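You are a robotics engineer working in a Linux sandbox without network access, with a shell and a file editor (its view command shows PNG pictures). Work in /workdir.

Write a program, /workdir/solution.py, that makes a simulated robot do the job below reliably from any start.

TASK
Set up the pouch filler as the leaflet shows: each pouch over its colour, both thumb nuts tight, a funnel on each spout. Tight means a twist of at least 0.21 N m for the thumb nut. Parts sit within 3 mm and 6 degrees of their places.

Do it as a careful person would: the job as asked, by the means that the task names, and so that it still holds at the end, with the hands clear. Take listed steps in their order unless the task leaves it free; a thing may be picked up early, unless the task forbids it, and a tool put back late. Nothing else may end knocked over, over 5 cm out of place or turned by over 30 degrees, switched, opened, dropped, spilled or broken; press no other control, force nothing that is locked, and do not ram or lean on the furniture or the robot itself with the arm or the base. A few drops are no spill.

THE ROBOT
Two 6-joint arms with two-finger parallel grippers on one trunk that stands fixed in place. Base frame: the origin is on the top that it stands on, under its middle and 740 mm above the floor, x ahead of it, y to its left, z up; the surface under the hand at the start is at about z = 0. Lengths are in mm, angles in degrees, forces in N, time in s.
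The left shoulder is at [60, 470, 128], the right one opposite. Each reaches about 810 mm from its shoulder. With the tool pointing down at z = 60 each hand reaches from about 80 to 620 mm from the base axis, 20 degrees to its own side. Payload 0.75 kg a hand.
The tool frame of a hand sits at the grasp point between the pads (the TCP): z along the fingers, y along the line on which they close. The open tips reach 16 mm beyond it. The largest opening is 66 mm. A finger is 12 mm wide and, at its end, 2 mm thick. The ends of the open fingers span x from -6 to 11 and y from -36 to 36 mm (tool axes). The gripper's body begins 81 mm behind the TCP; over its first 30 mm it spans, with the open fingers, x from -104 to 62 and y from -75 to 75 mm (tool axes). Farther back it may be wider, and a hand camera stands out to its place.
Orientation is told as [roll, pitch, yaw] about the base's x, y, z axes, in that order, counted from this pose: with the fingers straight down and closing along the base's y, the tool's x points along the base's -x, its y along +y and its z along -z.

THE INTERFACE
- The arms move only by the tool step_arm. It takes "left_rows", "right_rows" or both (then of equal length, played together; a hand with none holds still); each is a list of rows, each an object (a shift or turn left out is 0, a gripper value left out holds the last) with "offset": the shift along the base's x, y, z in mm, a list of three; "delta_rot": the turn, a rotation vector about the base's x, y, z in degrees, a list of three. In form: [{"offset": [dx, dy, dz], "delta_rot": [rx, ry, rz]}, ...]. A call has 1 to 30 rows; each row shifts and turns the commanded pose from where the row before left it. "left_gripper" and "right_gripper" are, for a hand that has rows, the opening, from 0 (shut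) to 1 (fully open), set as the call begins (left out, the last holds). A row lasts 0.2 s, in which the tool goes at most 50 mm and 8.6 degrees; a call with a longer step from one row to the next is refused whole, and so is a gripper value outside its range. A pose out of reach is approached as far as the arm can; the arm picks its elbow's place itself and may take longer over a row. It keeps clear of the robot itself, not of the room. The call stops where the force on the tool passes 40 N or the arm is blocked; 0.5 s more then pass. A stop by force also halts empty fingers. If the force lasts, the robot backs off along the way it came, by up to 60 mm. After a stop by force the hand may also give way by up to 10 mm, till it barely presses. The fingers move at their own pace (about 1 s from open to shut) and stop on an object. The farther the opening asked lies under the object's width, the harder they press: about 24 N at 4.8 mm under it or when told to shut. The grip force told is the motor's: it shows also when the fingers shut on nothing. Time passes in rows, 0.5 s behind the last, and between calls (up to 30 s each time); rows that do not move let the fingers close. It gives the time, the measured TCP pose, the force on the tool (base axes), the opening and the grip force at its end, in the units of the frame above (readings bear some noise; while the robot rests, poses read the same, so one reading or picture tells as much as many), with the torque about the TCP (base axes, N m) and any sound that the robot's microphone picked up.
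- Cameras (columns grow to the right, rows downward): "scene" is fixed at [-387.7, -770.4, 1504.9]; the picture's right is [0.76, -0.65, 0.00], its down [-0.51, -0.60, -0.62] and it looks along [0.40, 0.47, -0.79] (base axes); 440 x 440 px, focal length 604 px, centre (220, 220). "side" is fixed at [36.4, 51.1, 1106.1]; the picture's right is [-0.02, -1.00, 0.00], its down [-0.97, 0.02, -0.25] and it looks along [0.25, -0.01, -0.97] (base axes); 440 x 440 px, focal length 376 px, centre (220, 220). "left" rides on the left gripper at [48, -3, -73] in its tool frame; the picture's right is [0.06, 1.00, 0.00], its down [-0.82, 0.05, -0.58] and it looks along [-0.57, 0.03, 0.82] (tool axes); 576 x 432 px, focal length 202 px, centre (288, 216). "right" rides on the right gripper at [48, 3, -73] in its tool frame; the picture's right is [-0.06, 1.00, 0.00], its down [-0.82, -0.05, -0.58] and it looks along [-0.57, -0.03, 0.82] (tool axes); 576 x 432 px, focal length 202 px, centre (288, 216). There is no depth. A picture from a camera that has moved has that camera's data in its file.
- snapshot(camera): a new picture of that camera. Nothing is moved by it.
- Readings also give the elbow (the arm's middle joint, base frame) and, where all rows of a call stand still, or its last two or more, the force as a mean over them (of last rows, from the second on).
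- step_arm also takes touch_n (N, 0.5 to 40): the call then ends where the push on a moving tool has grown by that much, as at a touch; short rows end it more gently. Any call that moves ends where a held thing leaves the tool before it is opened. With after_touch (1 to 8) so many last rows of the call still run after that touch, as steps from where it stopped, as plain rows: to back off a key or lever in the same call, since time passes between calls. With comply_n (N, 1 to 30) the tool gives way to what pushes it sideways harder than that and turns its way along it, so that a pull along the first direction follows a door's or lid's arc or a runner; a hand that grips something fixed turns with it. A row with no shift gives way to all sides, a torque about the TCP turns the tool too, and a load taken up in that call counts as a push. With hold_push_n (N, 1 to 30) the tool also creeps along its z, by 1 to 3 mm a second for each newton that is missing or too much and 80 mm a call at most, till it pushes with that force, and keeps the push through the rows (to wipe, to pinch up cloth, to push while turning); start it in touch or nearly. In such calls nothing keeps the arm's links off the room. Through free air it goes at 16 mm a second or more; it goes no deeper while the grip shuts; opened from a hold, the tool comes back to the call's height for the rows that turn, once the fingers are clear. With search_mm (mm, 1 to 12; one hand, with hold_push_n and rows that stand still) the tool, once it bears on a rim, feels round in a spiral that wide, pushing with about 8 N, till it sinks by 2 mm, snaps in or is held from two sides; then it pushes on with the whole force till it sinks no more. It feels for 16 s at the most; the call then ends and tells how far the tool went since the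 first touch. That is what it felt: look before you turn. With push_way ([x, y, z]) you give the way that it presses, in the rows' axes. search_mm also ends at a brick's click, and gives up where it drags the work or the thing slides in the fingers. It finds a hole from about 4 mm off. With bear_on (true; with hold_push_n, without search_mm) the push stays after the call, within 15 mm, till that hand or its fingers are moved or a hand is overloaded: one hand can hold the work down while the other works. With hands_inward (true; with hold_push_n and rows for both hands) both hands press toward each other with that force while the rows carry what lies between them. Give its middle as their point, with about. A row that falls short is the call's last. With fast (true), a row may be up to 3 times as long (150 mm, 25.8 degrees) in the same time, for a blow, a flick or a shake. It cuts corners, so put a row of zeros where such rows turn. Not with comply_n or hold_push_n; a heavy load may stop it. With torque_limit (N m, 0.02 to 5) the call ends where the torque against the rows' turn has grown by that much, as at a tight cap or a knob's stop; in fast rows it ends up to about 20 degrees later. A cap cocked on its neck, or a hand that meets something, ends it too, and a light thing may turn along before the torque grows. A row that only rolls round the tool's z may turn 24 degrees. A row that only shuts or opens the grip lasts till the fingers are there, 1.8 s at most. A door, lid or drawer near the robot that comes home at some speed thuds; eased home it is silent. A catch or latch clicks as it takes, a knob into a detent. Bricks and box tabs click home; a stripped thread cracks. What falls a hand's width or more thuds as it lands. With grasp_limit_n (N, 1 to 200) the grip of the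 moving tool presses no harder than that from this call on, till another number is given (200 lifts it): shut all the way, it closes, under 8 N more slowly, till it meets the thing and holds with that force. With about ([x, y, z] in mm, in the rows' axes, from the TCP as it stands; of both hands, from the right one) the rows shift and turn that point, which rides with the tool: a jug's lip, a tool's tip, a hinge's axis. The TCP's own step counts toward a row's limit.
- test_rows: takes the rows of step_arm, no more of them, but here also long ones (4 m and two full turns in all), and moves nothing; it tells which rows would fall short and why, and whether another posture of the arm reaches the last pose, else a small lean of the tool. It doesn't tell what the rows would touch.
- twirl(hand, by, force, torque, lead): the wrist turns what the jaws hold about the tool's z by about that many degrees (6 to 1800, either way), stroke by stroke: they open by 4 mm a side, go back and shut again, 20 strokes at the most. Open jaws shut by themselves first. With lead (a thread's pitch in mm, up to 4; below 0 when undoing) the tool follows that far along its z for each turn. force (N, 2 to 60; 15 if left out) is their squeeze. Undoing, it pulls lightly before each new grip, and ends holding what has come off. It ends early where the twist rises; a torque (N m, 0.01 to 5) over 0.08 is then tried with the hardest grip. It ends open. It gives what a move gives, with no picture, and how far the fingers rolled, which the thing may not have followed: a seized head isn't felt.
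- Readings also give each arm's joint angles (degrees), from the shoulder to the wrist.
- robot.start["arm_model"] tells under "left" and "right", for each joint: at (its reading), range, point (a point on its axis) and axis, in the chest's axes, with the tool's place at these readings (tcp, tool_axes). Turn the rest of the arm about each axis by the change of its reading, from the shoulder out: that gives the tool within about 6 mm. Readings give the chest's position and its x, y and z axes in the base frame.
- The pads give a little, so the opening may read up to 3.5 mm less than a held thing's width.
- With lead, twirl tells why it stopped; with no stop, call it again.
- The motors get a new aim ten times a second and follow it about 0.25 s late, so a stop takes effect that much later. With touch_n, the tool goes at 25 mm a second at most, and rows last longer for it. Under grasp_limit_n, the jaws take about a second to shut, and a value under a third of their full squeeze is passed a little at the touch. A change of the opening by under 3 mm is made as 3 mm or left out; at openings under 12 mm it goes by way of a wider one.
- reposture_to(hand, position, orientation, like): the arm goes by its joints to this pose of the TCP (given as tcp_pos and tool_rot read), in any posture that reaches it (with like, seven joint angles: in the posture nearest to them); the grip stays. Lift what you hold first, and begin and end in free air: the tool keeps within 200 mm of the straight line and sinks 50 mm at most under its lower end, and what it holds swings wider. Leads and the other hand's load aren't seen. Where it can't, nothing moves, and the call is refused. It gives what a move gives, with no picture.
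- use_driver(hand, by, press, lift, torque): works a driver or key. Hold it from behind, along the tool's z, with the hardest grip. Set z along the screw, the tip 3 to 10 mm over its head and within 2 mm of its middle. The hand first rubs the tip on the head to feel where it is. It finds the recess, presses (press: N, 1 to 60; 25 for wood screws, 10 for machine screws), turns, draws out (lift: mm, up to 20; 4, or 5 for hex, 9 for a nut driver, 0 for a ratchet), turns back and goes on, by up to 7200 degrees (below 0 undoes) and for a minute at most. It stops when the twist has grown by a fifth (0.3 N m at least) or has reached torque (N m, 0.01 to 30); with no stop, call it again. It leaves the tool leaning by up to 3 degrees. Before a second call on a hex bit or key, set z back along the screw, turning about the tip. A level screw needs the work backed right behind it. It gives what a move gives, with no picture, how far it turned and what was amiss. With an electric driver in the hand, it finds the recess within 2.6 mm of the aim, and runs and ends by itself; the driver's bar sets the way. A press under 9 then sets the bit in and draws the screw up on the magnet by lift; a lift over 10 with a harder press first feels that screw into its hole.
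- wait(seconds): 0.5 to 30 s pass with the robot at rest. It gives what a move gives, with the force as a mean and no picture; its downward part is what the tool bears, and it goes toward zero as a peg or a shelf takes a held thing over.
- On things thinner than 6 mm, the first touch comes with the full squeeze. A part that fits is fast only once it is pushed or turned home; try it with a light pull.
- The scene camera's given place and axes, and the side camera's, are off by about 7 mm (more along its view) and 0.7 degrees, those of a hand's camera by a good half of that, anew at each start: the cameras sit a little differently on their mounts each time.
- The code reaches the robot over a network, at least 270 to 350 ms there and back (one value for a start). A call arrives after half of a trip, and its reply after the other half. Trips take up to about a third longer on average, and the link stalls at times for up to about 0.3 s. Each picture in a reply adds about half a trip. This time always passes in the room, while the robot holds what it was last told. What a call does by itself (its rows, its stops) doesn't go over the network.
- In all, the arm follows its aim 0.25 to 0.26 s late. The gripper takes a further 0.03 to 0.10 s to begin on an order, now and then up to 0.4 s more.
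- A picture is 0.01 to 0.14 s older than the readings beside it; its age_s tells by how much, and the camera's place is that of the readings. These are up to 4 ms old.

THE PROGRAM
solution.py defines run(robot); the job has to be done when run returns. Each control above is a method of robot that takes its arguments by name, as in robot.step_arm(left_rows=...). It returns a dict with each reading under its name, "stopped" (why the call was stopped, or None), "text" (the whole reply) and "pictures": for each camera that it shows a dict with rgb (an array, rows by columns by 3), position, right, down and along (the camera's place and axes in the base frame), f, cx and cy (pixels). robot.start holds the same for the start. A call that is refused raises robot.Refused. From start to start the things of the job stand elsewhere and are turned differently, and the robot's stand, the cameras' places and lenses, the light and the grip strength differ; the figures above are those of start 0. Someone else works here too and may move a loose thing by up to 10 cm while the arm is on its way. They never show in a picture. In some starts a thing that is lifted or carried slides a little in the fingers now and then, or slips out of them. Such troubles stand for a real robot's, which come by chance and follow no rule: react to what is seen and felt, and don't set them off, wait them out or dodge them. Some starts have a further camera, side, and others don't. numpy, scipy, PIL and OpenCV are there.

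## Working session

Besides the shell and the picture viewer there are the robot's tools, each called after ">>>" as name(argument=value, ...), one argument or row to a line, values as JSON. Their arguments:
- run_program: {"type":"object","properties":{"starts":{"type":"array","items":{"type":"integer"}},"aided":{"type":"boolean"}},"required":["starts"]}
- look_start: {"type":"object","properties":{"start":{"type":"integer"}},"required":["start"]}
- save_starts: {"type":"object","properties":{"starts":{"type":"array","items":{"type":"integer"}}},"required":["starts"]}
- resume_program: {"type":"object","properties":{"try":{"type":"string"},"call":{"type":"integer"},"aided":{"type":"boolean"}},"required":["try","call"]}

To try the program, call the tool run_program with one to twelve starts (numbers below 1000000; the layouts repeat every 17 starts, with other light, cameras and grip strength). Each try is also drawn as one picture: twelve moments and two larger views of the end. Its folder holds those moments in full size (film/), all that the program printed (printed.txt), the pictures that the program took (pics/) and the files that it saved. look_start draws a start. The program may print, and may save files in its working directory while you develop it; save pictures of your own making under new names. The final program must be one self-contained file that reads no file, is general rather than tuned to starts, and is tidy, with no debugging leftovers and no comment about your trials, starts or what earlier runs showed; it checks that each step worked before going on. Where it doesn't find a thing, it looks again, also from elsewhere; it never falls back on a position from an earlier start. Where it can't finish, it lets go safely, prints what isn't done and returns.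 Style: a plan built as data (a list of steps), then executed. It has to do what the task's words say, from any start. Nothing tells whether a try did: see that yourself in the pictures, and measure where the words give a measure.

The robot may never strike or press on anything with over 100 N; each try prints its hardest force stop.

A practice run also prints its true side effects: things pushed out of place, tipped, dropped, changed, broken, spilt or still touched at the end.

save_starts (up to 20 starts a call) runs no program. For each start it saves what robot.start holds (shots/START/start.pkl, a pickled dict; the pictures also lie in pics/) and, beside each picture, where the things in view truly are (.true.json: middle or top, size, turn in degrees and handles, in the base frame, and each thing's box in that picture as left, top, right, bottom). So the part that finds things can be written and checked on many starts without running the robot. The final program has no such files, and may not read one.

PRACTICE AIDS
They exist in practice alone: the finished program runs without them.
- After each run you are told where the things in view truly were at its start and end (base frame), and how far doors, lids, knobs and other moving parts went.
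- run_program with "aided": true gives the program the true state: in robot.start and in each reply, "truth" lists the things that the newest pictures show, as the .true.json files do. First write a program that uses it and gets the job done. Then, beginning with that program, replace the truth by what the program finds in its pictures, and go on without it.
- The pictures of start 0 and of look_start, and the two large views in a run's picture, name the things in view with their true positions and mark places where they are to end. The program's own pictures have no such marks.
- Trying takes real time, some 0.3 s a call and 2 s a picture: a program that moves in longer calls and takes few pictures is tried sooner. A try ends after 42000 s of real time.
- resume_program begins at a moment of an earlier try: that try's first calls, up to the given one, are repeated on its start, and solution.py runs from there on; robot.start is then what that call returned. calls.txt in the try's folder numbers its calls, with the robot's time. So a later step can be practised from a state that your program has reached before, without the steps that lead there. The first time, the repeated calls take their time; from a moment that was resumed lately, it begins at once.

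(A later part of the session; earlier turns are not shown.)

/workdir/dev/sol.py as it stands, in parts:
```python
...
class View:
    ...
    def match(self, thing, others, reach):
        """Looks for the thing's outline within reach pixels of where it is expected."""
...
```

>>> run_program(
  starts=[0,1,3],
  aided=true,
)

```text
start 0: the program ran to its end; ended at 1016 s after 583 calls; force stops 0; side effects: none; picture: runs/018_start0/film.png
truly, at the start (base frame, mm): filling stand middle [368.0, 49.0, 71.0], turned -89.0 degrees; pouch rack middle [294.0, 376.0, 20.0], turned -96.0 degrees; blue bridge middle [245.0, 27.0, 5.0], turned -89.0 degrees; empty kale pouch middle [123.0, 65.0, 60.0], turned 15.0 degrees; small funnel middle [459.0, 458.0, 28.0], turned 87.0 degrees; empty kale pouch middle [454.0, -312.0, 60.0], turned -89.0 degrees; small funnel middle [671.0, 289.0, 28.0], turned -48.0 degrees; empty carrot pouch middle [150.0, -306.0, 60.0], turned 144.0 degrees; small funnel middle [146.0, 266.0, 28.0], turned -176.0 degrees; empty carrot pouch middle [335.0, -225.0, 60.0], turned -176.0 degrees; small funnel middle [618.0, 440.0, 28.0], turned -162.0 degrees; thumb nut middle [171.0, 170.0, 10.0], turned -46.0 degrees; thumb nut middle [477.0, 207.0, 10.0], turned 76.0 degrees; leaflet middle [611.0, 10.0, 133.0], turned -90.0 degrees; funnel holder middle [448.0, 345.0, 7.0], turned -90.0 degrees; pusher middle [398.0, -405.0, 39.0], turned -90.0 degrees
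truly, at the end (base frame, mm): filling stand middle [368.0, 49.0, 71.0], turned -89.0 degrees; pouch rack middle [368.0, 49.0, 28.0], turned 91.0 degrees; blue bridge middle [127.0, -80.0, 5.0], turned 45.0 degrees; empty kale pouch middle [366.0, 133.0, 72.0], turned 4.0 degrees; small funnel middle [459.0, 458.0, 28.0], turned 87.0 degrees; empty kale pouch middle [368.0, 77.0, 72.0], turned 4.0 degrees; small funnel middle [671.0, 289.0, 28.0], turned -48.0 degrees; empty carrot pouch middle [388.0, -27.0, 79.0], turned 162.0 degrees; small funnel middle [146.0, 266.0, 28.0], turned -176.0 degrees; empty carrot pouch middle [370.0, 20.0, 72.0], turned -177.0 degrees; small funnel middle [618.0, 440.0, 28.0], turned -162.0 degrees; thumb nut middle [171.0, 170.0, 10.0], turned -46.0 degrees; thumb nut middle [222.0, -86.0, 10.0], turned 31.0 degrees; auger middle [288.0, -410.0, 49.0], turned -90.0 degrees; pusher middle [398.0, -405.0, 39.0], turned -90.0 degrees; wiper cage middle [283.0, -525.0, 36.0], turned -90.0 degrees
362: Trouble in seating the carrot at -86 mm along the stand: the fingers missed the carrot
477: Trouble in seating the carrot at -86 mm along the stand: stopped in row 5 (right hand): the held thing left the tool; the commanded pose is now the measured one
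533: Trouble in seating the carrot at -86 mm along the stand: no loose carrot was found
583: Not done: seating the carrot at -86 mm along the stand
583: Not done: seating the bridge at +0 mm along the stand
583: Not done: seating the nut at +150 mm along the stand
583: Not done: tightening the nut at +150 mm along the stand
583: Not done: seating the nut at -150 mm along the stand
583: Not done: tightening the nut at -150 mm along the stand
583: Not done: seating the funnel at -86 mm along the stand
583: Not done: seating the funnel at -28 mm along the stand
583: Not done: seating the funnel at +28 mm along the stand
583: Not done: seating the funnel at +86 mm along the stand
583: Not done: checking the finished filler
583: VERDICT r0.0 b298.1y-46 p1.6y3 f357.2 p0.7y3 f361.9 p21.9y-19t37 f283.4 p1.6y2 f413.5 n235.1 n197.4 cpu 53

start 1: the program ran to its end; ended at 2286 s after 1285 calls; force stops 0; side effects: none; picture: runs/018_start1/film.png
truly, at the start (base frame, mm): filling stand middle [357.0, -5.0, 71.0], turned -90.0 degrees; pouch rack middle [297.0, 315.0, 20.0], turned -92.0 degrees; blue bridge middle [206.0, -5.0, 5.0], turned -79.0 degrees; empty kale pouch middle [259.0, -309.0, 60.0], turned -158.0 degrees; small funnel middle [445.0, 446.0, 28.0], turned 30.0 degrees; empty kale pouch middle [470.0, -381.0, 60.0], turned 15.0 degrees; small funnel middle [482.0, 288.0, 33.0], turned -93.0 degrees; empty carrot pouch middle [365.0, -354.0, 60.0], turned 109.0 degrees; small funnel middle [167.0, 258.0, 28.0], turned -150.0 degrees; empty carrot pouch middle [469.0, -184.0, 60.0], turned 93.0 degrees; small funnel middle [607.0, 242.0, 28.0], turned 135.0 degrees; thumb nut middle [467.0, -68.0, 10.0], turned 38.0 degrees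; thumb nut middle [482.0, 69.0, 10.0], turned -58.0 degrees; funnel holder middle [438.0, 248.0, 7.0], turned -93.0 degrees; leaflet middle [634.0, -31.0, 133.0], turned -88.0 degrees; auger middle [288.0, -460.0, 49.0], turned -90.0 degrees
truly, at the end (base frame, mm): filling stand middle [357.0, -5.0, 71.0], turned -90.0 degrees; pouch rack middle [358.0, -5.0, 28.0], turned -90.0 degrees; blue bridge middle [358.0, -4.0, 124.0], turned -90.0 degrees; empty kale pouch middle [358.0, 24.0, 72.0], turned -180.0 degrees; small funnel middle [358.0, -90.0, 148.0], turned -100.0 degrees; empty kale pouch middle [359.0, 81.0, 72.0], turned -178.0 degrees; small funnel middle [358.0, 25.0, 148.0], turned 97.0 degrees; empty carrot pouch middle [358.0, -33.0, 72.0], turned -179.0 degrees; small funnel middle [358.0, -33.0, 148.0], turned -102.0 degrees; empty carrot pouch middle [359.0, -90.0, 72.0], turned -177.0 degrees; small funnel middle [359.0, 81.0, 148.0], turned 122.0 degrees; thumb nut middle [358.0, -155.0, 139.0], turned -69.0 degrees; thumb nut middle [358.0, 145.0, 138.0], turned 170.0 degrees; auger middle [288.0, -460.0, 49.0], turned -90.0 degrees; pusher middle [398.0, -455.0, 39.0], turned -90.0 degrees; beaker middle [488.0, -465.0, 50.0], turned -90.0 degrees
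58: Trouble in seating the rack at +0 mm along the stand: the nut is no longer where it was seen
906: Trouble in seating the nut at -150 mm along the stand: the nut is not in its seat
1285: VERDICT r1.0 b1.4 p1.1 f1.1 p2.1y2 f1.8 p1.1 f1.1 p2.1y3 f2.1 n1.0 n1.4 cpu 70

start 3: the program ran to its end; ended at 1083 s after 566 calls; force stops 0; side effects: none; picture: runs/018_start3/film.png
truly, at the start (base frame, mm): filling stand middle [353.0, -15.0, 71.0], turned -90.0 degrees; pouch rack middle [232.0, 346.0, 20.0], turned 60.0 degrees; blue bridge middle [242.0, -5.0, 5.0], turned -90.0 degrees; empty kale pouch middle [149.0, -266.0, 60.0], turned -13.0 degrees; small funnel middle [380.0, 435.0, 28.0], turned 95.0 degrees; empty kale pouch middle [452.0, -287.0, 60.0], turned 97.0 degrees; small funnel middle [524.0, 395.0, 28.0], turned -95.0 degrees; empty carrot pouch middle [297.0, -310.0, 60.0], turned -97.0 degrees; small funnel middle [388.0, 220.0, 33.0], turned -92.0 degrees; empty carrot pouch middle [464.0, -94.0, 60.0], turned -93.0 degrees; small funnel middle [474.0, 123.0, 28.0], turned -65.0 degrees; thumb nut middle [499.0, 50.0, 10.0], turned 49.0 degrees; thumb nut middle [141.0, -85.0, 10.0], turned 157.0 degrees; funnel holder middle [431.0, 260.0, 7.0], turned -92.0 degrees; leaflet middle [650.0, -2.0, 133.0], turned -90.0 degrees; auger middle [288.0, -460.0, 49.0], turned -90.0 degrees
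truly, at the end (base frame, mm): filling stand middle [353.0, -15.0, 71.0], turned -90.0 degrees; pouch rack middle [353.0, -15.0, 28.0], turned -90.0 degrees; blue bridge middle [119.0, 106.0, 5.0], turned 135.0 degrees; empty kale pouch middle [353.0, 14.0, 72.0], turned 2.0 degrees; small funnel middle [380.0, 435.0, 28.0], turned 95.0 degrees; empty kale pouch middle [353.0, 69.0, 72.0], turned 180.0 degrees; small funnel middle [524.0, 395.0, 28.0], turned -95.0 degrees; empty carrot pouch middle [351.0, -36.0, 73.0], turned 180.0 degrees; small funnel middle [388.0, 220.0, 33.0], turned -92.0 degrees; empty carrot pouch middle [240.0, -120.0, 60.0], turned -90.0 degrees; small funnel middle [474.0, 123.0, 28.0], turned -65.0 degrees; thumb nut middle [118.0, -153.0, 10.0], turned 4.0 degrees; thumb nut middle [141.0, -85.0, 10.0], turned 157.0 degrees; auger middle [288.0, -460.0, 49.0], turned -90.0 degrees; pusher middle [398.0, -455.0, 39.0], turned -90.0 degrees; beaker middle [488.0, -465.0, 50.0], turned -90.0 degrees
278: Trouble in seating the carrot at -28 mm along the stand: stopped in row 5 (right hand): the held thing left the tool; the commanded pose is now the measured one
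378: Trouble in seating the carrot at -28 mm along the stand: the stand is no longer where it was seen
491: Trouble in seating the carrot at -28 mm along the stand: the stand is no longer where it was seen
510: Trouble in seating the carrot at -28 mm along the stand: the carrot did not stay where it was set down
566: Not done: seating the carrot at -28 mm along the stand
566: Not done: seating the carrot at -86 mm along the stand
566: Not done: seating the bridge at +0 mm along the stand
566: Not done: seating the nut at +150 mm along the stand
566: Not done: tightening the nut at +150 mm along the stand
566: Not done: seating the nut at -150 mm along the stand
566: Not done: tightening the nut at -150 mm along the stand
566: Not done: seating the funnel at -86 mm along the stand
566: Not done: seating the funnel at -28 mm along the stand
566: Not done: seating the funnel at +28 mm along the stand
566: Not done: seating the funnel at +86 mm along the stand
566: Not done: checking the finished filler
566: VERDICT r0.0 b289.1y45 p0.5y2 f384.7 p1.5 f385.9 p7.8t12 f191.8 p115.3y-90 f178.3 n268.3 n260.7 cpu 55
```

```bash
ls /workdir/runs | tail -4; df -h /workdir | tail -1; du -sh /workdir/runs
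```

```text
017_start0
018_start0
018_start1
018_start3
/dev/vda        252G  3.1G   79G   4% /
1.7G	/workdir/runs
```

```bash
cd /workdir/dev; cat > o.sh <<'E'
#!/bin/bash
# o.sh RUN from to : part of out.txt
awk -v a=$2 -v b=$3 '{n=0; if(match($0,/^ [0-9]+ /)) n=$1; if(match($0,/^cp [0-9]+/)) n=$2; if(n) c=n; if(c>=a && c<=b) print}' /workdir/runs/$1/out.txt | sed 's/  */ /g; s/\[ /[/g; s/ \]/]/g' | cut -c1-${4:-200}
E
chmod +x o.sh; ./o.sh 018_start0 200 480; echo; ./o.sh 018_start3 230 515
```

```text
 211 sits rack s0.96/46 e[-0. 0. 0.2] y0.5 t0.1/0 kale s0.90/36 e[-0.2 0.8 -0.8] y-1.2 t0.1/0 slip [0. 1.3 -0.3 -0. 0.1 -0.1]
 result [0. -0.7 0.1 -0. 0. 1.3]
cp 212 STEP kale right 0.9 [445. -313.] [362. 71.] lean 40
 216 approach kale s0.96/53 e[0.9 -0.4 -0.9] y-0.8 t0.0/0 slip [-0.1 0. -0.1 -0.2 0.1 -0.]
 218 approach kale s0.98/57 e[1.1 -0.3 -0.9] y-0.9 t0.0/0 slip [-0. -0. 0.2 -0.2 0.1 0.]
 220 approach kale s0.97/64 e[1.4 0. -0.9] y-1.4 t0.0/0 slip [-0. -0. 0. -0.1 0.1 0.]
 gripped 11.3 [1.1 -1. -1.] 8.4
 227 pick kale s0.77/64 e[1.1 -0.6 -0.3] y-0.7 t0.0/1 slip [0. 0. 0. 0. 0. 0.]
 232 seat rack s0.59/15 e[-0. 0. 0.2] y0.5 t0.1/0 kale s0.63/61 e[0.1 0.4 -1.6] y-0.6 t0.3/1 slip [-0.2 0.1 -0.4 0.2 0.1 -0.1]
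 235 seat rack s0.58/22 e[-0. 0. 0.2] y0.5 t0.1/0 kale s0.61/60 e[-0.2 1.1 -1.3] y-0.5 t0.2/0 slip [-0.8 0.2 -0.8 0.3 -0. -0.1]
 over [-0.8 0.1 38.2] z3 [0.5 0.4 2.4] press [3.5 2.3 -1.4]
 255 sits kale s0.95/44 e[-0.2 0.8 -0.8] y-1.2 t0.1/0 kale s0.90/47 e[-0.7 1.2 -0.8] y-0.9 t0.1/0 slip [-0.7 0.2 0.4 -0.1 -0. -0.1]
 result [2.1 0.8 0.1 -0. 0. 1.6]
cp 256 STEP kale left 0.0 [365. 80.] [363. 80.] lean 0
 260 approach kale s0.76/31 e[-1.3 2.1 -0.9] y-1.1 t0.1/0 slip [-0. 0.7 -0.8 0. -0.1 -0.1]
 263 approach kale s0.87/30 e[-1. 2. -1.2] y-1.1 t0.1/0 slip [0.1 0.5 -0.3 0. 0.1 -0.1]
 266 approach kale s0.94/26 e[-0.6 2.3 -1.1] y-0.8 t0.1/0 slip [0.1 0.5 0. -0. 0.1 -0.1]
 gripped 11.5 [-0.3 -0.6 -2.5] 8.3
 274 pick kale s0.63/39 e[0.3 5.2 -1.2] y-0.5 t0.1/0 slip [0.1 1.7 -0.3 -0.1 0.1 -0.]
 278 seat stand s0.83/55 e[0. 0. -0.8] y0.5 t0.1/0 kale s0.64/39 e[-0.2 4.6 -1.5] y-0.7 t0.7/1 slip [0.4 1.3 -0.5 -0. 0. -0.]
 281 seat stand s0.74/62 e[0. 0. -0.8] y0.5 t0.1/0 kale s0.62/40 e[0.5 4.1 -1.2] y-0.4 t0.1/0 slip [0.1 1.3 -0.4 -0. 0. -0.]
 over [0.1 -1. 37.5] z3 [0.3 -0.5 3.3] press [2.1 -0.3 -1.7]
 302 sits stand s0.87/42 e[0. 0. -0.8] y0.5 t0.1/0 kale s0.93/28 e[-0.5 1.5 -1.1] y0.1 t0.1/0 slip [-0.2 0.6 -0.3 -0. -0. -0.1]
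 result [0.2 1. -0.2 0. 0. 2.6]
cp 303 STEP carrot right 0.4 [330. -227.] [364. 18.] lean 20
 307 approach carrot s0.82/82 e[0.3 1.1 -0.3] y-0.5 t0.0/0 slip [-1.9 0.1 0.6 -0.1 -0.2 -0.1]
 310 approach carrot s0.86/88 e[0.4 1.1 -0.3] y-0.5 t0.0/0 slip [-1.7 -0. 0.4 -0.1 -0.2 -0.2]
 313 approach carrot s0.80/85 e[0.2 0.9 -0.2] y-0.4 t0.0/0 slip [-1.9 -0.2 0.6 -0.1 -0.1 -0.2]
 gripped 11.3 [-0.9 -0. -1.] 8.5
 320 pick carrot s0.75/61 e[-0.1 2.4 -0.5] y0.5 t0.2/1 slip [-2.2 0.1 -0.8 0.1 -0.1 -0.1]
 325 seat stand s0.83/40 e[0. 0. -0.8] y0.5 t0.1/0 carrot s0.64/71 e[0.4 3.4 0.3] y-0.3 t0.2/0 slip [-0.4 1.2 0.4 -0.1 -0. 0.]
 327 seat rack s0.78/33 e[-0. 0. 0.2] y0.5 t0.1/0 carrot s0.63/67 e[0.2 3.6 0.3] y0.3 t0.4/0 slip [-0.3 1.3 0.8 -0.2 0.1 -0.1]
 over [-0.1 -0.3 40.3] z3 [-0. 0.7 2.8] press [-0.3 0.9 0.4]
 345 sits rack s0.84/30 e[-0. 0. 0.2] y0.5 t0.1/0 carrot s0.94/41 e[-0.8 1.6 -0.5] y-0.8 t0.1/0 slip [-0.5 1.4 0.6 -0.2 0. -0.1]
 result [0.4 1.1 0.5 -0. 0. 0.7]
cp 346 STEP carrot right 0.1 [146. -306.] [366. -37.] lean 10
 350 approach carrot s0.77/74 e[-1. 0.6 -0.3] y-0.6 t0.0/0 slip [-2.3 0.9 -1.1 0.1 -0. -0.1]
 353 approach carrot s0.80/81 e[-0.7 0.5 -0.2] y-0.5 t0.0/0 slip [-2. 0.8 -0.9 0.1 -0. -0.]
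 356 approach carrot s0.83/82 e[-0.8 0.5 0.1] y-0.4 t0.0/0 slip [-1.8 0.9 -0.8 0. -0. -0.]
Trouble in seating the carrot at -86 mm along the stand: the fingers missed the carrot
 survey kale [363. 77. 71.] 0.57/204
 survey funnel [141. 265. 29.] 0.57/257
scene bri[122 -82] sta[363 47] hol[442 344] car[145 -306] nut[218 -87] nut[166 169] fun[664 289] fun[612 439] fun[453 458] fun[141 265] gauge [-4.8 -1.7]
cp 418 STEP carrot right 0.1 [146. -305.] [366. -37.] lean 10
 421 approach carrot s0.78/73 e[-0.4 0.4 -0.2] y-0.7 t0.0/0 slip [-1.8 0.7 -1. -0.1 -0.1 -0.]
 423 approach carrot s0.82/81 e[-0.1 0.4 -0.] y-0.7 t0.0/0 slip [-1.3 0.8 -1. -0.1 -0.1 -0.]
 426 approach carrot s0.81/82 e[-0.5 0.5 -0.2] y-0.9 t0.0/0 slip [-1.5 0.8 -1.2 -0. -0.2 -0.]
 gripped 11.3 [0.2 -0.7 -1.2] 8.3
 433 pick carrot s0.68/64 e[1.3 -0.1 1.2] y0.4 t0.3/1 slip [-0.9 1. -0.5 -0.1 -0. 0.1]
 437 seat stand s0.87/49 e[0. 0. -0.8] y0.6 t0.1/0 carrot s0.68/46 e[0.7 0.4 -0.1] y0.3 t0.6/1 slip [-0.6 -0.2 0.2 0. -0.1 -0.]
 refit 0.58>0.67 kept
 439 seat stand s0.97/33 e[0. 0. -0.8] y0.6 t0.1/0 carrot s0.58/46 e[0.3 0.6 0.9] y0.4 t0.5/1 slip [-0.6 -0.2 0.4 -0.1 -0.1 -0.]
 over [0.2 0.1 40.8] z3 [-0.3 -0. 3.1] press [0.7 1. -0.7]
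 457 sits stand s0.87/44 e[0. 0. -0.8] y0.6 t0.1/0 carrot s0.82/33 e[-1.3 1.4 -0.8] y-1.1 t0.1/0 slip [-0.8 0.2 0.5 -0.1 -0.2 -0.]
 result [1.3 1.9 0.3 0. 0. 1.3]
cp 458 STEP carrot right 0.1 [367. -35.] [366. -37.] lean 10
 461 approach carrot s0.82/34 e[-1.1 1.4 -0.6] y-0.4 t0.1/0 slip [-1. 0.3 0.6 -0.1 -0.2 -0.]
 463 approach carrot s0.84/33 e[-1. 1.4 -0.5] y-0.7 t0.1/0 slip [-1. 0.2 0.5 -0.1 -0.3 -0.]
 466 approach carrot s0.79/33 e[-1.2 1.4 -0.2] y-1.2 t0.1/0 slip [-1.1 0.2 0.6 -0.1 -0.3 0.]
 gripped 11.3 [0.2 0.3 -0.4] 8.1
 refit 0.59>0.65 kept
 475 pick carrot s0.59/46 e[0.1 1.8 -0.2] y-1.5 t0.3/0 slip [-0.8 -0.3 0.5 -0.1 -0.2 -0.1]
Trouble in seating the carrot at -86 mm along the stand: stopped in row 5 (right hand): the held thing left the tool; the commanded pose is now the measured one
 survey funnel [141. 265. 28.] 0.60/256
scene bri[122 -82] sta[363 47] hol[443 344] nut[218 -87] nut[166 169] fun[665 289] fun[612 439] fun[454 458] fun[141 265] gauge [-4.8 -1.9]

 231 seat rack s0.92/35 e[-0. -1. -0.3] y0.0 t0.0/0 kale s0.60/58 e[0.9 2.8 -0.8] y0.9 t1.0/3 slip [0.8 -0.5 0.2 -0.2 0.2 0.]
 over [0.3 -0.3 40.2] z3 [0.8 0.5 4.3] press [0.8 0.9 -0.6]
 250 sits rack s0.94/33 e[-0. -1. -0.3] y0.0 t0.0/0 kale s0.97/31 e[-0.6 -0.1 -1.4] y-1.1 t0.0/0 slip [0.5 -1.2 0.2 -0.1 0.1 0.1]
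 result [-0.6 1.4 -0. -0. 0. 0.8]
cp 251 STEP carrot right 0.1 [298. -308.] [355. -40.] lean 10
 255 approach carrot s0.71/73 e[1. -0.7 -0.4] y-0.2 t0.0/0 slip [1.6 0. -0.2 -0.1 0.2 0.1]
 258 approach carrot s0.74/81 e[0.7 0.3 -0.3] y0.1 t0.0/0 slip [1.4 0.5 0.1 -0. 0.2 0.]
 261 approach carrot s0.79/88 e[0.5 -0.1 -0.1] y-0.4 t0.0/0 slip [1. 0.3 0.2 0.1 0.1 -0.1]
 gripped 11.7 [-0.2 -0.3 -1.1] 7.9
 refit 0.59>0.70 kept
 268 pick carrot s0.59/69 e[-1.4 0.1 -0.2] y-0.5 t0.2/1 slip [1.5 -0.2 -0.4 0. 0. 0.]
 refit 0.58>0.63 kept
 273 seat stand s0.96/47 e[0. 0. -1.3] y0.0 t0.0/0 carrot s0.58/55 e[1. 1.9 0.1] y-1.0 t0.4/1 slip [0.7 -1.5 0.2 0. 0.2 0.1]
 275 seat rack s0.95/37 e[-0. -1. -0.3] y0.0 t0.0/0 carrot s0.60/55 e[1.5 1.6 0.5] y-0.9 t0.3/1 slip [0.7 -1.3 0.2 -0. 0.2 0.1]
Trouble in seating the carrot at -28 mm along the stand: stopped in row 5 (right hand): the held thing left the tool; the commanded pose is now the measured one
scene bri[120 107] sta[355 -13] hol[432 263] car[466 -93] nut[119 -152] nut[142 -84] fun[389 221] fun[524 397] fun[475 124] fun[380 436] gauge [1.8 2.3]
cp 335 STEP carrot right 0.2 [466. -93.] [355. -42.] lean 20
 338 approach carrot s0.76/81 e[0.7 -0.3 -1.1] y0.0 t0.0/0 slip [-0.1 0.6 -0.3 -0.2 0.2 -0.1]
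 340 approach carrot s0.78/81 e[1.4 -0.1 -1.2] y-0.0 t0.0/0 slip [0.2 0.9 0.2 -0.3 0.3 -0.1]
 343 approach carrot s0.73/81 e[0.6 -0.3 -2.2] y-0.9 t0.0/0 slip [0. 0.8 -1.6 -0.5 0.1 -0.1]
 gripped 11.5 [-0.5 -1.9 -1.8] 7.8
 352 pick carrot s0.76/64 e[0.1 0. -0.8] y-0.6 t0.4/0 slip [-0.1 0.4 -0.6 -0.1 0.1 -0.1]
 refit 0.54>0.65 kept
 357 seat stand s0.80/46 e[0. 0. -1.3] y0.0 t0.0/0 carrot s0.54/64 e[0.3 5.9 -0.8] y-3.8 t0.2/10 slip [0.7 -0.7 -0.3 0.1 0. 0.1]
 refit 0.30>0.70 [0.8 -0.6 -1.2 2.5 14.5 8.4]
 360 seat stand s0.82/38 e[0. 0. -1.3] y0.0 t0.0/0 carrot s0.73/77 e[-0.6 0.9 -1.4] y1.0 t14.7/18 slip [0.6 -1.1 -0.3 0.2 -0.1 0.]
 over [-0.6 -1. 42.] z23 [-0.8 5.1 31.] press [-3.4 3.2 31.9] search [4.1 -4.7 28.8]
 refit 0.33>0.81 [0.7 0.6 0.2 1.8 25.7 6.]
 375 seat rack s0.50/5 e[-0. -0. -0.3] y0.0 t0.0/0 carrot s0.86/61 e[-0.2 2.5 -2.3] y0.1 t26.3/28 slip [0.1 -0.2 -0. -0. -0.1 0.]
 refit 0.49>0.66 [-2.3 -0.8 1. 0. 12. 0.2]
 378 seat stand s0.04/12 e[0. 0. -1.3] y0.0 t0.0/0 carrot s0.69/59 e[1.2 3.8 -0.9] y2.6 t12.1/20 slip [0. 0. 0. 0. 0. 0.]
Trouble in seating the carrot at -28 mm along the stand: the stand is no longer where it was seen
 386 put_down carrot s0.64/59 e[-2.7 2.3 0.] y2.8 t0.5/8 slip [0.3 -0.7 0.6 0.1 0.1 0.1]
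 397 put_down carrot s0.72/57 e[-1.2 0.4 -0.2] y-1.1 t0.0/0 slip [-0.6 -0.9 1.1 0. -0.2 0.1]
scene bri[120 107] sta[355 -13] hol[432 263] car[226 -128] nut[119 -152] nut[142 -84] fun[389 221] fun[524 397] fun[475 124] fun[380 436] gauge [1.8 2.3]
cp 450 STEP carrot right 0.1 [227. -129.] [355. -40.] lean 10
 453 approach carrot s0.79/73 e[0.1 -0.6 -0.9] y-0.4 t0.0/0 slip [-0.3 1.2 -0.2 -0.1 -0.2 0.2]
 456 approach carrot s0.83/83 e[-0. -0.4 -0.8] y-0.5 t0.0/0 slip [-0.2 1.1 -0.3 -0.1 -0.3 0.2]
 459 approach carrot s0.81/84 e[-0.3 -0.4 -0.7] y-0.1 t0.0/0 slip [-0.5 1. -0.3 0. -0.3 0.2]
 gripped 11.7 [-1.6 -0.5 -1.7] 7.8
 466 pick carrot s0.72/66 e[-0.1 -0.5 -0.1] y0.7 t0.1/0 slip [-0.1 1.5 -0.1 -0.2 -0.2 0.1]
 refit 0.48>0.71 [1. 0.3 -3.7 0.7 10.5 0.2]
 470 seat stand s0.83/43 e[0. 0. -1.3] y0.0 t0.0/0 carrot s0.73/61 e[-0.4 -0.8 -2.3] y0.4 t10.4/10 slip [-0.2 -0.6 -0.1 0.1 -0. 0.]
 refit 0.31>0.61 [-3.2 0.6 3.2 0.5 10.5 1.2]
 473 seat rack s0.93/27 e[-0. -0. -0.4] y0.0 t0.0/0 carrot s0.64/80 e[-1.8 1.4 -0.5] y0.1 t10.8/16 slip [-0.3 -0.5 -0. 0. -0.1 0.1]
 over [-1.2 -0.7 41.1] z23 [-1.8 3.9 32.6] press [-4.5 1.4 32.8] search [-2.8 -2.7 32.8]
 refit 0.30>0.69 [0.9 -1. -1.2 2.4 18.7 0.7]
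 488 seat stand s0.64/9 e[0. 0. -1.3] y0.0 t0.0/0 carrot s0.73/69 e[-1. 4. -3.] y-1.5 t18.5/26 slip [-0.2 -0.8 -0.1 0.1 -0.1 0.]
 refit 0.55>0.69 kept
 491 seat stand s0.36/17 e[0. 0. -1.3] y0.0 t0.0/0 carrot s0.55/69 e[1.4 12. -2.1] y-0.8 t0.3/18 slip [-0.4 -0.4 0.8 -0.1 -0.2 0.1]
Trouble in seating the carrot at -28 mm along the stand: the stand is no longer where it was seen
 499 put_down carrot s0.61/72 e[-11.7 1. -2.2] y-0.4 t0.2/16 slip [0. 0.7 -0.9 0. 0. 0.1]
 510 put_down carrot s0.31/68 e[-21.9 9.5 -0.9] y-12.5 t0.0/0 slip [0.6 0.2 -0.1 -0. 0.1 0.1]
Trouble in seating the carrot at -28 mm along the stand: the carrot did not stay where it was set down
 survey carrot [241. -118. 59.] 0.56/569
scene bri[120 107] sta[355 -13] hol[432 263] car[241 -118] nut[119 -151] nut[142 -84] fun[389 221] fun[524 397] fun[475 124] fun[380 436] gauge [1.9 2.2]
Not done: seating the carrot at -28 mm along the stand
Not done: seating the carrot at -86 mm along the stand
Not done: seating the bridge at +0 mm along the stand
Not done: seating the nut at +150 mm along the stand
Not done: tightening the nut at +150 mm along the stand
Not done: seating the nut at -150 mm along the stand
Not done: tightening the nut at -150 mm along the stand
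Not done: seating the funnel at -86 mm along the stand
Not done: seating the funnel at -28 mm along the stand
Not done: seating the funnel at +28 mm along the stand
Not done: seating the funnel at +86 mm along the stand
Not done: checking the finished filler
VERDICT r0.0 b289.1y45 p0.5y2 f384.7 p1.5 f385.9 p7.8t12 f191.8 p115.3y-90 f178.3 n268.3 n260.7 cpu 55
```

```bash
cd /workdir/dev; ls; wc -l src/*; cat src/a_geometry.py src/b_shapes.py
```

```text
P.json
aims.py
ba1.py
base0.py
br.py
calls.py
ed.py
err1.py
err2.py
err3.py
exp1.py
exp2.py
exp3.py
exp4.py
exp5.py
exp6.py
exp7.py
fing1.py
fit0.py
fr1.py
fr2.py
harness.py
inhand.py
kin0.py
lay.py
lg.py
mk.sh
mont.py
o.sh
off.py
pl.py
pr.py
sag.py
shp.py
shp2.py
sol.py
sq.py
sq2.py
src
t1.py
t2.py
t3.py
t4.py
t5.py
t6.py
tm.py
tracing.py
  146 src/a_geometry.py
  157 src/b_shapes.py
  245 src/c_vision.py
  154 src/d_finding.py
  208 src/e_planning.py
  165 src/f_motion.py
  169 src/g_bench.py
  181 src/h_skills.py
  206 src/i_run.py
 1631 total
"""Sets up the pouch filler: rack, pouches, bridge, thumb nuts and funnels.

Both hand cameras first survey the table. One fit of the things' outlines to all these
pictures gives the things' poses and the errors of the arms' readings. The job is then
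a list of steps, each of which picks one part, seats it and checks the result in new
pictures. Lengths are in mm, angles in degrees; poses are 4 x 4 matrices.
"""
import itertools
from collections import Counter, namedtuple

import cv2
import numpy as np
from scipy.sparse.csgraph import dijkstra
from scipy.spatial import ConvexHull
from scipy.spatial.transform import Rotation
from scipy.stats import siegelslopes


# ---------------------------------------------------------------------------- poses

X, Y, Z = 0, 1, 2
UP = np.array([0.0, 0.0, 1.0])
inv = np.linalg.inv
norm = np.linalg.norm


def shift(x=0.0, y=0.0, z=0.0):
    pose = np.eye(4)
    pose[:3, 3] = x, y, z
    return pose


def spin(axis, degrees):
    """The turn about one axis; an array of angles gives an array of poses."""
    angle = np.radians(degrees)
    pose = np.zeros(np.shape(angle) + (4, 4)) + np.eye(4)
    i, j = (axis + 1) % 3, (axis + 2) % 3
    pose[..., i, i] = pose[..., j, j] = np.cos(angle)
    pose[..., j, i], pose[..., i, j] = np.sin(angle), -np.sin(angle)
    return pose


def carry(pose, points):
    return points @ np.swapaxes(pose[..., :3, :3], -1, -2) + pose[..., None, :3, 3]


def nudged(pose, step):
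    """The pose shifted by step[:3] and turned about its own origin by step[3:]."""
    result = pose.copy()
    result[:3, :3] = Rotation.from_rotvec(np.radians(step[3:])).as_matrix() @ pose[:3, :3]
    result[:3, 3] += step[:3]
    return result


def gap(start, end):
    """The step that nudges start into end."""
    turn = Rotation.from_matrix(end[:3, :3] @ start[:3, :3].T).as_rotvec(degrees=True)
    return np.r_[end[:3, 3] - start[:3, 3], turn]


def tilt_of(pose):
    return np.degrees(np.arccos(np.clip(pose[2, 2], -1, 1)))


def heading_of(pose):
    return np.degrees(np.arctan2(pose[1, 0], pose[0, 0]))


def unit(vectors):
    return vectors / (norm(vectors, axis=-1, keepdims=True) + 1e-12)


# ----------------------------------------------------------------------- kinematics

UPPER_ARM, ELBOW_OFFSET, FOREARM, HAND = 300.0, 59.55, 300.0, 199.8
FINGERS_DOWN = spin(Y, 180)
JOINT_LOW = np.array([-170, -95, 35, -130, 12, -168])
JOINT_HIGH = np.array([170, 64, 168, 130, 120, 168])


class Chain:
    """One arm's kinematics, with the errors of its readings and of its camera's mount.

    error holds six joint offsets, the shoulder's shift and the mount's shift and turn.
    """

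    SPREAD = np.array([1, 1, 1, 3, 2, 3, 3, 3, 3, 5, 5, 5, 0.5, 0.5, 0.5])

    def __init__(self, side, mount):
        self.side = side
        self.shoulder = np.array([60.0, 470.0 * side, 128.0])
        self.signs = np.array([-side, 1, 1, -side, 1, -side])
        self.given_mount = mount
        self.error = np.zeros(15)

    def frames(self, joints):
        """The poses of the six links and of the tool, as the readings tell them."""
        q = np.moveaxis(joints * self.signs, -1, 0)
        links = [shift(*self.shoulder) @ spin(Z, q[0]), spin(Y, q[1]),
                 shift(ELBOW_OFFSET, 0, UPPER_ARM) @ spin(Y, q[2] - 90),
                 shift(FOREARM) @ spin(X, q[3]), spin(Y, q[4]), spin(X, q[5]),
                 shift(HAND) @ spin(Y, 90)]
        return list(itertools.accumulate(links, np.matmul))

    def solve(self, tool):
        """The joint angles that read as this tool pose; NaN where it is out of reach."""
        x, y, z = np.moveaxis(tool[..., :3, 3] - HAND * tool[..., :3, 2] - self.shoulder, -1, 0)
        reach, upper = np.hypot(x, y), np.hypot(UPPER_ARM, ELBOW_OFFSET)
        crank = np.arctan2(ELBOW_OFFSET, UPPER_ARM)
        cosine = (reach**2 + z**2 - upper**2 - FOREARM**2) / (2 * upper * FOREARM)
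        bend = np.arccos(np.where(abs(cosine) <= 1, cosine, np.nan))
        lean = np.arctan2(reach, z) - np.arctan2(FOREARM * np.sin(bend), upper + FOREARM * cosine)
        arm = np.degrees([np.arctan2(y, x), lean - crank, bend + crank])
        m = spin(Y, 90 - arm[1] - arm[2]) @ spin(Z, -arm[0]) @ tool @ spin(Y, -90)
        wrist = np.degrees([np.arctan2(m[..., 1, 0], -m[..., 2, 0]),
                            np.arccos(np.clip(m[..., 0, 0], -1, 1)),
                            np.arctan2(m[..., 0, 1], m[..., 0, 2])])
        return np.moveaxis(np.concatenate([arm, wrist]), 0, -1) * self.signs

    def true_frames(self, joints):
        return [shift(*self.error[6:9]) @ f for f in self.frames(joints + self.error[:6])]

    def true_tool(self, joints):
        return self.true_frames(joints)[-1]

    def joints_for(self, tool):
        """The joint readings at which the tool truly has this pose."""
        return self.solve(shift(*-self.error[6:9]) @ tool) - self.error[:6]

    @property
    def mount(self):
        return nudged(self.given_mount, self.error[9:])


def read_tool(reading, hand):
    pose = shift(*reading[hand + "_tcp_pos"])
    pose[:3, :3] = Rotation.from_euler("xyz", reading[hand + "_tool_rot"], degrees=True).as_matrix()
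    return pose @ FINGERS_DOWN


def read_camera(picture):
    pose = shift(*picture["position"])
    axes = np.array([picture["right"], picture["down"], picture["along"]]).T
    u, _, v = np.linalg.svd(axes)
    pose[:3, :3] = u @ v
    return pose


# --------------------------------------------------------------------------- shapes

def block(length, width, low, high, x=0.0, y=0.0):
    return np.array(list(itertools.product(
        (x - length / 2, x + length / 2), (y - width / 2, y + width / 2), (low, high))))


def circle(radius, z, x=0.0, y=0.0, sides=24):
    angle = np.arange(sides) * 2 * np.pi / sides
    return np.c_[x + radius * np.cos(angle), y + radius * np.sin(angle), np.full(sides, z)]


def lathe(*profile, **where):
    """The corners of a round piece whose profile is given as (radius, z) pairs."""
    return np.concatenate([circle(radius, z, **where) for radius, z in profile])


def rim(radius, z, x, sides):
    """Edge samples of the upper rim of a round hole."""
    out, up = circle(1, 0, sides=sides), np.tile(UP, (sides, 1))
    stretch = np.cross(up, out) * 2 * np.pi * radius / sides
    return np.stack([circle(radius, z, x, sides=sides), stretch, -out, up], 1)


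def edge_samples(hull, spacing=5.0):
    """Points on a convex piece's edges, each with its stretch of edge and both face normals."""
    samples = []
    normals = hull.equations[:, :3]
    for face, corners in enumerate(hull.simplices):
        for corner, other in enumerate(hull.neighbors[face]):
            if other > face and normals[face] @ normals[other] < 0.99999:
                start, end = hull.points[np.delete(corners, corner)]
                count = int(norm(end - start) / spacing) + 1
                step = (end - start) / count
                samples += [(start + step * (k + 0.5), step, normals[face], normals[other])
                            for k in range(count)]
    return np.array(samples)


class Shape:
    """A union of convex pieces, each of one colour, standing on z = 0.

    Only those edges of the pieces that `trusted` picks are looked for in pictures; the real
    outline is within rough of them. rests are the poses in which it may lie about. Turned
    by period about z, it looks the same.
    """

    def __init__(self, *pieces, holes=(), trusted=None, rests=(np.eye(4),), period=180, rough=1.0):
        self.colour, self.rests = pieces[0][0].replace("white", "pale"), rests
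        self.period, self.rough = period, rough
        hulls = [ConvexHull(corners) for _, corners in pieces]
        planes = [np.unique(hull.equations.round(5), axis=0) for hull in hulls]
        self.planes = np.concatenate(planes)
        self.firsts = np.cumsum([0] + [len(p) for p in planes[:-1]])
        self.piece_colours = np.array([colour for colour, _ in pieces])
        self.pieces = [corners for _, corners in pieces]
        self.corners = np.concatenate(self.pieces)
        self.middle = (self.corners.min(0) + self.corners.max(0)) / 2
        self.radius = norm(self.corners - self.middle, axis=1).max()
        samples = [edge_samples(hull) for hull in hulls]
        skin = np.concatenate([self.corners] + [s[:, 0] for s in samples])
        self.skin = skin[np.unique(skin // 14, axis=0, return_index=True)[1]]
        if trusted:
            samples = [s[trusted(*s[:, 0].T)] for s in samples]
        self.samples = np.concatenate(samples + list(holes))
        counts = [len(s) for s in samples] + [len(h) for h in holes]
        self.colours = np.repeat(list(self.piece_colours) + [self.colour] * len(holes), counts)
        self.in_hole = np.repeat([False] * len(samples) + [True] * len(holes), counts)

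    def distance(self, points):
        """How far the points are outside the shape, at least."""
        heights = points @ self.planes[:, :3].T + self.planes[:, 3]
        return np.maximum.reduceat(heights, self.firsts, axis=-1).min(-1)

    def hides(self, eye, points, margin, colours=None):
        """Which points lie behind the shape, or before a piece of it that has their colour."""
        start = self.planes[:, :3] @ eye + self.planes[:, 3] - margin
        rate = (points - eye) @ self.planes[:, :3].T + 1e-9
        enter = np.maximum.reduceat(np.where(rate < 0, -start / rate, 0), self.firsts, axis=1)
        leave = np.minimum.reduceat(np.where(rate > 0, -start / rate, 99), self.firsts, axis=1)
        counts = enter < 1
        if colours is not None:
            counts |= colours[:, None] == self.piece_colours
        return ((np.maximum(enter, 0) < leave) & counts).any(1)


def lying(turn, corners):
    """The pose in which a shape, turned like this, rests on the table."""
    return shift(z=-carry(turn, corners)[:, 2].min()) @ turn


def pouch_shape(colour):
    along = np.sin(np.linspace(0, 2 * np.pi, 16, endpoint=False))
    along = np.arcsin(along) / (np.pi / 2)
    across = np.where(abs(np.arange(16) - 8) < 4, -1, 1) * (1 - along**2)
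    sections = ((0, 37.8, 15), (25, 40.6, 18.7), (55, 43.4, 13.5), (80, 44.9, 4.9), (98, 43, 1.3))
    body = np.concatenate([np.c_[half_width * along, half_depth * across, np.full(16, z)]
                           for z, half_width, half_depth in sections])
    return Shape((colour, body), ("pale", lathe((7.9, 101.6), (7.9, 106.4), sides=16)),
                 ("pale", lathe((4.55, 106.4), (4.55, 118.1), sides=16)),
                 rests=(np.eye(4), lying(spin(X, 98), body), lying(spin(X, -98), body)), rough=2.2)


def finger_shape(sign):
    """A finger in the tool frame, with its gripping face at y = 0."""
    blade = np.array([(9, 0.3, 16.7), (-1.3, 0, 15.9), (-1.3, 2, 15.9), (-27.6, 7.3, -57),
                      (9.4, 38, -37), (-22, 30, -57)])
    pieces = blade, block(50, 66, -68, -41, y=41), np.r_[blade[[0, 3, 4]], [(22, 8, -46)]]
    return Shape(*[("dark", piece * (1, sign, 1)) for piece in pieces],
                 trusted=lambda x, y, z: (z > -25) & (abs(y) < 14))


POST_X, POST_SHOULDER, POST_TOP, DECK = 150.0, 119.3, 141.0, 14.0
SLOTS_X = 57.0 * np.array([-1.5, -0.5, 0.5, 1.5])
BRIDGE_THICK = 10.0

STAND = Shape(
    ("pale", block(334.9, 130.1, 0, DECK)),
    *[("pale", lathe((radius, low), (radius, high), x=x, sides=12)) for x in (-POST_X, POST_X)
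      for radius, low, high in ((8, DECK, POST_SHOULDER), (3.9, POST_SHOULDER, 140.4))],
    trusted=lambda x, y, z: (z > 110) | (z > DECK - 0.01) & ((abs(x) > 165) | (abs(y) > 60)))
RACK = Shape(("white", block(235.7, 103, 0, 40.3)), trusted=lambda x, y, z: z > 25)
BRIDGE = Shape(("blue", block(336.3, 44, 0, BRIDGE_THICK)), trusted=lambda x, y, z: z > 1,
               holes=[rim(12.65, BRIDGE_THICK, x, 16) for x in SLOTS_X]
               + [rim(5.1, BRIDGE_THICK, x, 8) for x in (-POST_X, POST_X)])
KNOB = lathe((15.2, 6), (15.2, 19.2), sides=8)
NUT = Shape(("dark", KNOB), ("brass", lathe((9, 0), (9, 6), sides=8)),
            trusted=lambda x, y, z: np.hypot(x, y) > 12, period=45)
FUNNEL_PIECES = [lathe((26.3, 56.3), (26.3, 40), (13.5, 18)), lathe((15.8, 9.5), (15.8, 17)),
                 lathe((10.5, 0), (10.5, 18))]
FUNNEL = Shape(*[("pale", piece) for piece in FUNNEL_PIECES], period=0,
               rests=(np.eye(4), lying(spin(Y, 72), np.concatenate(FUNNEL_PIECES))))
POUCHES = {colour: pouch_shape(colour) for colour in ("kale", "carrot")}
HOLDER = Shape(("dark", block(134.7, 134.7, 0, 13.7)), trusted=lambda x, y, z: z > 13, period=90)
FINGERS = {sign: finger_shape(sign) for sign in (-1, 1)}
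PAD = np.array([3.8, 0.0, 12.3])


class Thing:
    """A shape with a pose: in the base frame, or in the tool frame of the arm that bears it."""

    def __init__(self, name, shape, pose, bearer=None):
        self.name, self.shape, self.pose, self.bearer = name, shape, pose, bearer
        self.error, self.squash = np.zeros(6), 1.0

    @property
    def middle(self):
        return carry(self.pose, self.shape.middle[None])[0]

    @property
    def pivot(self):
        """The frame in which its pose is in doubt: upright at its origin, or along it at the pads."""
        if self.bearer:
            return shift(*PAD) @ spin(Y, np.degrees(np.arctan2(self.pose[0, 2], self.pose[2, 2])))
        return shift(*self.pose[:3, 3])
```

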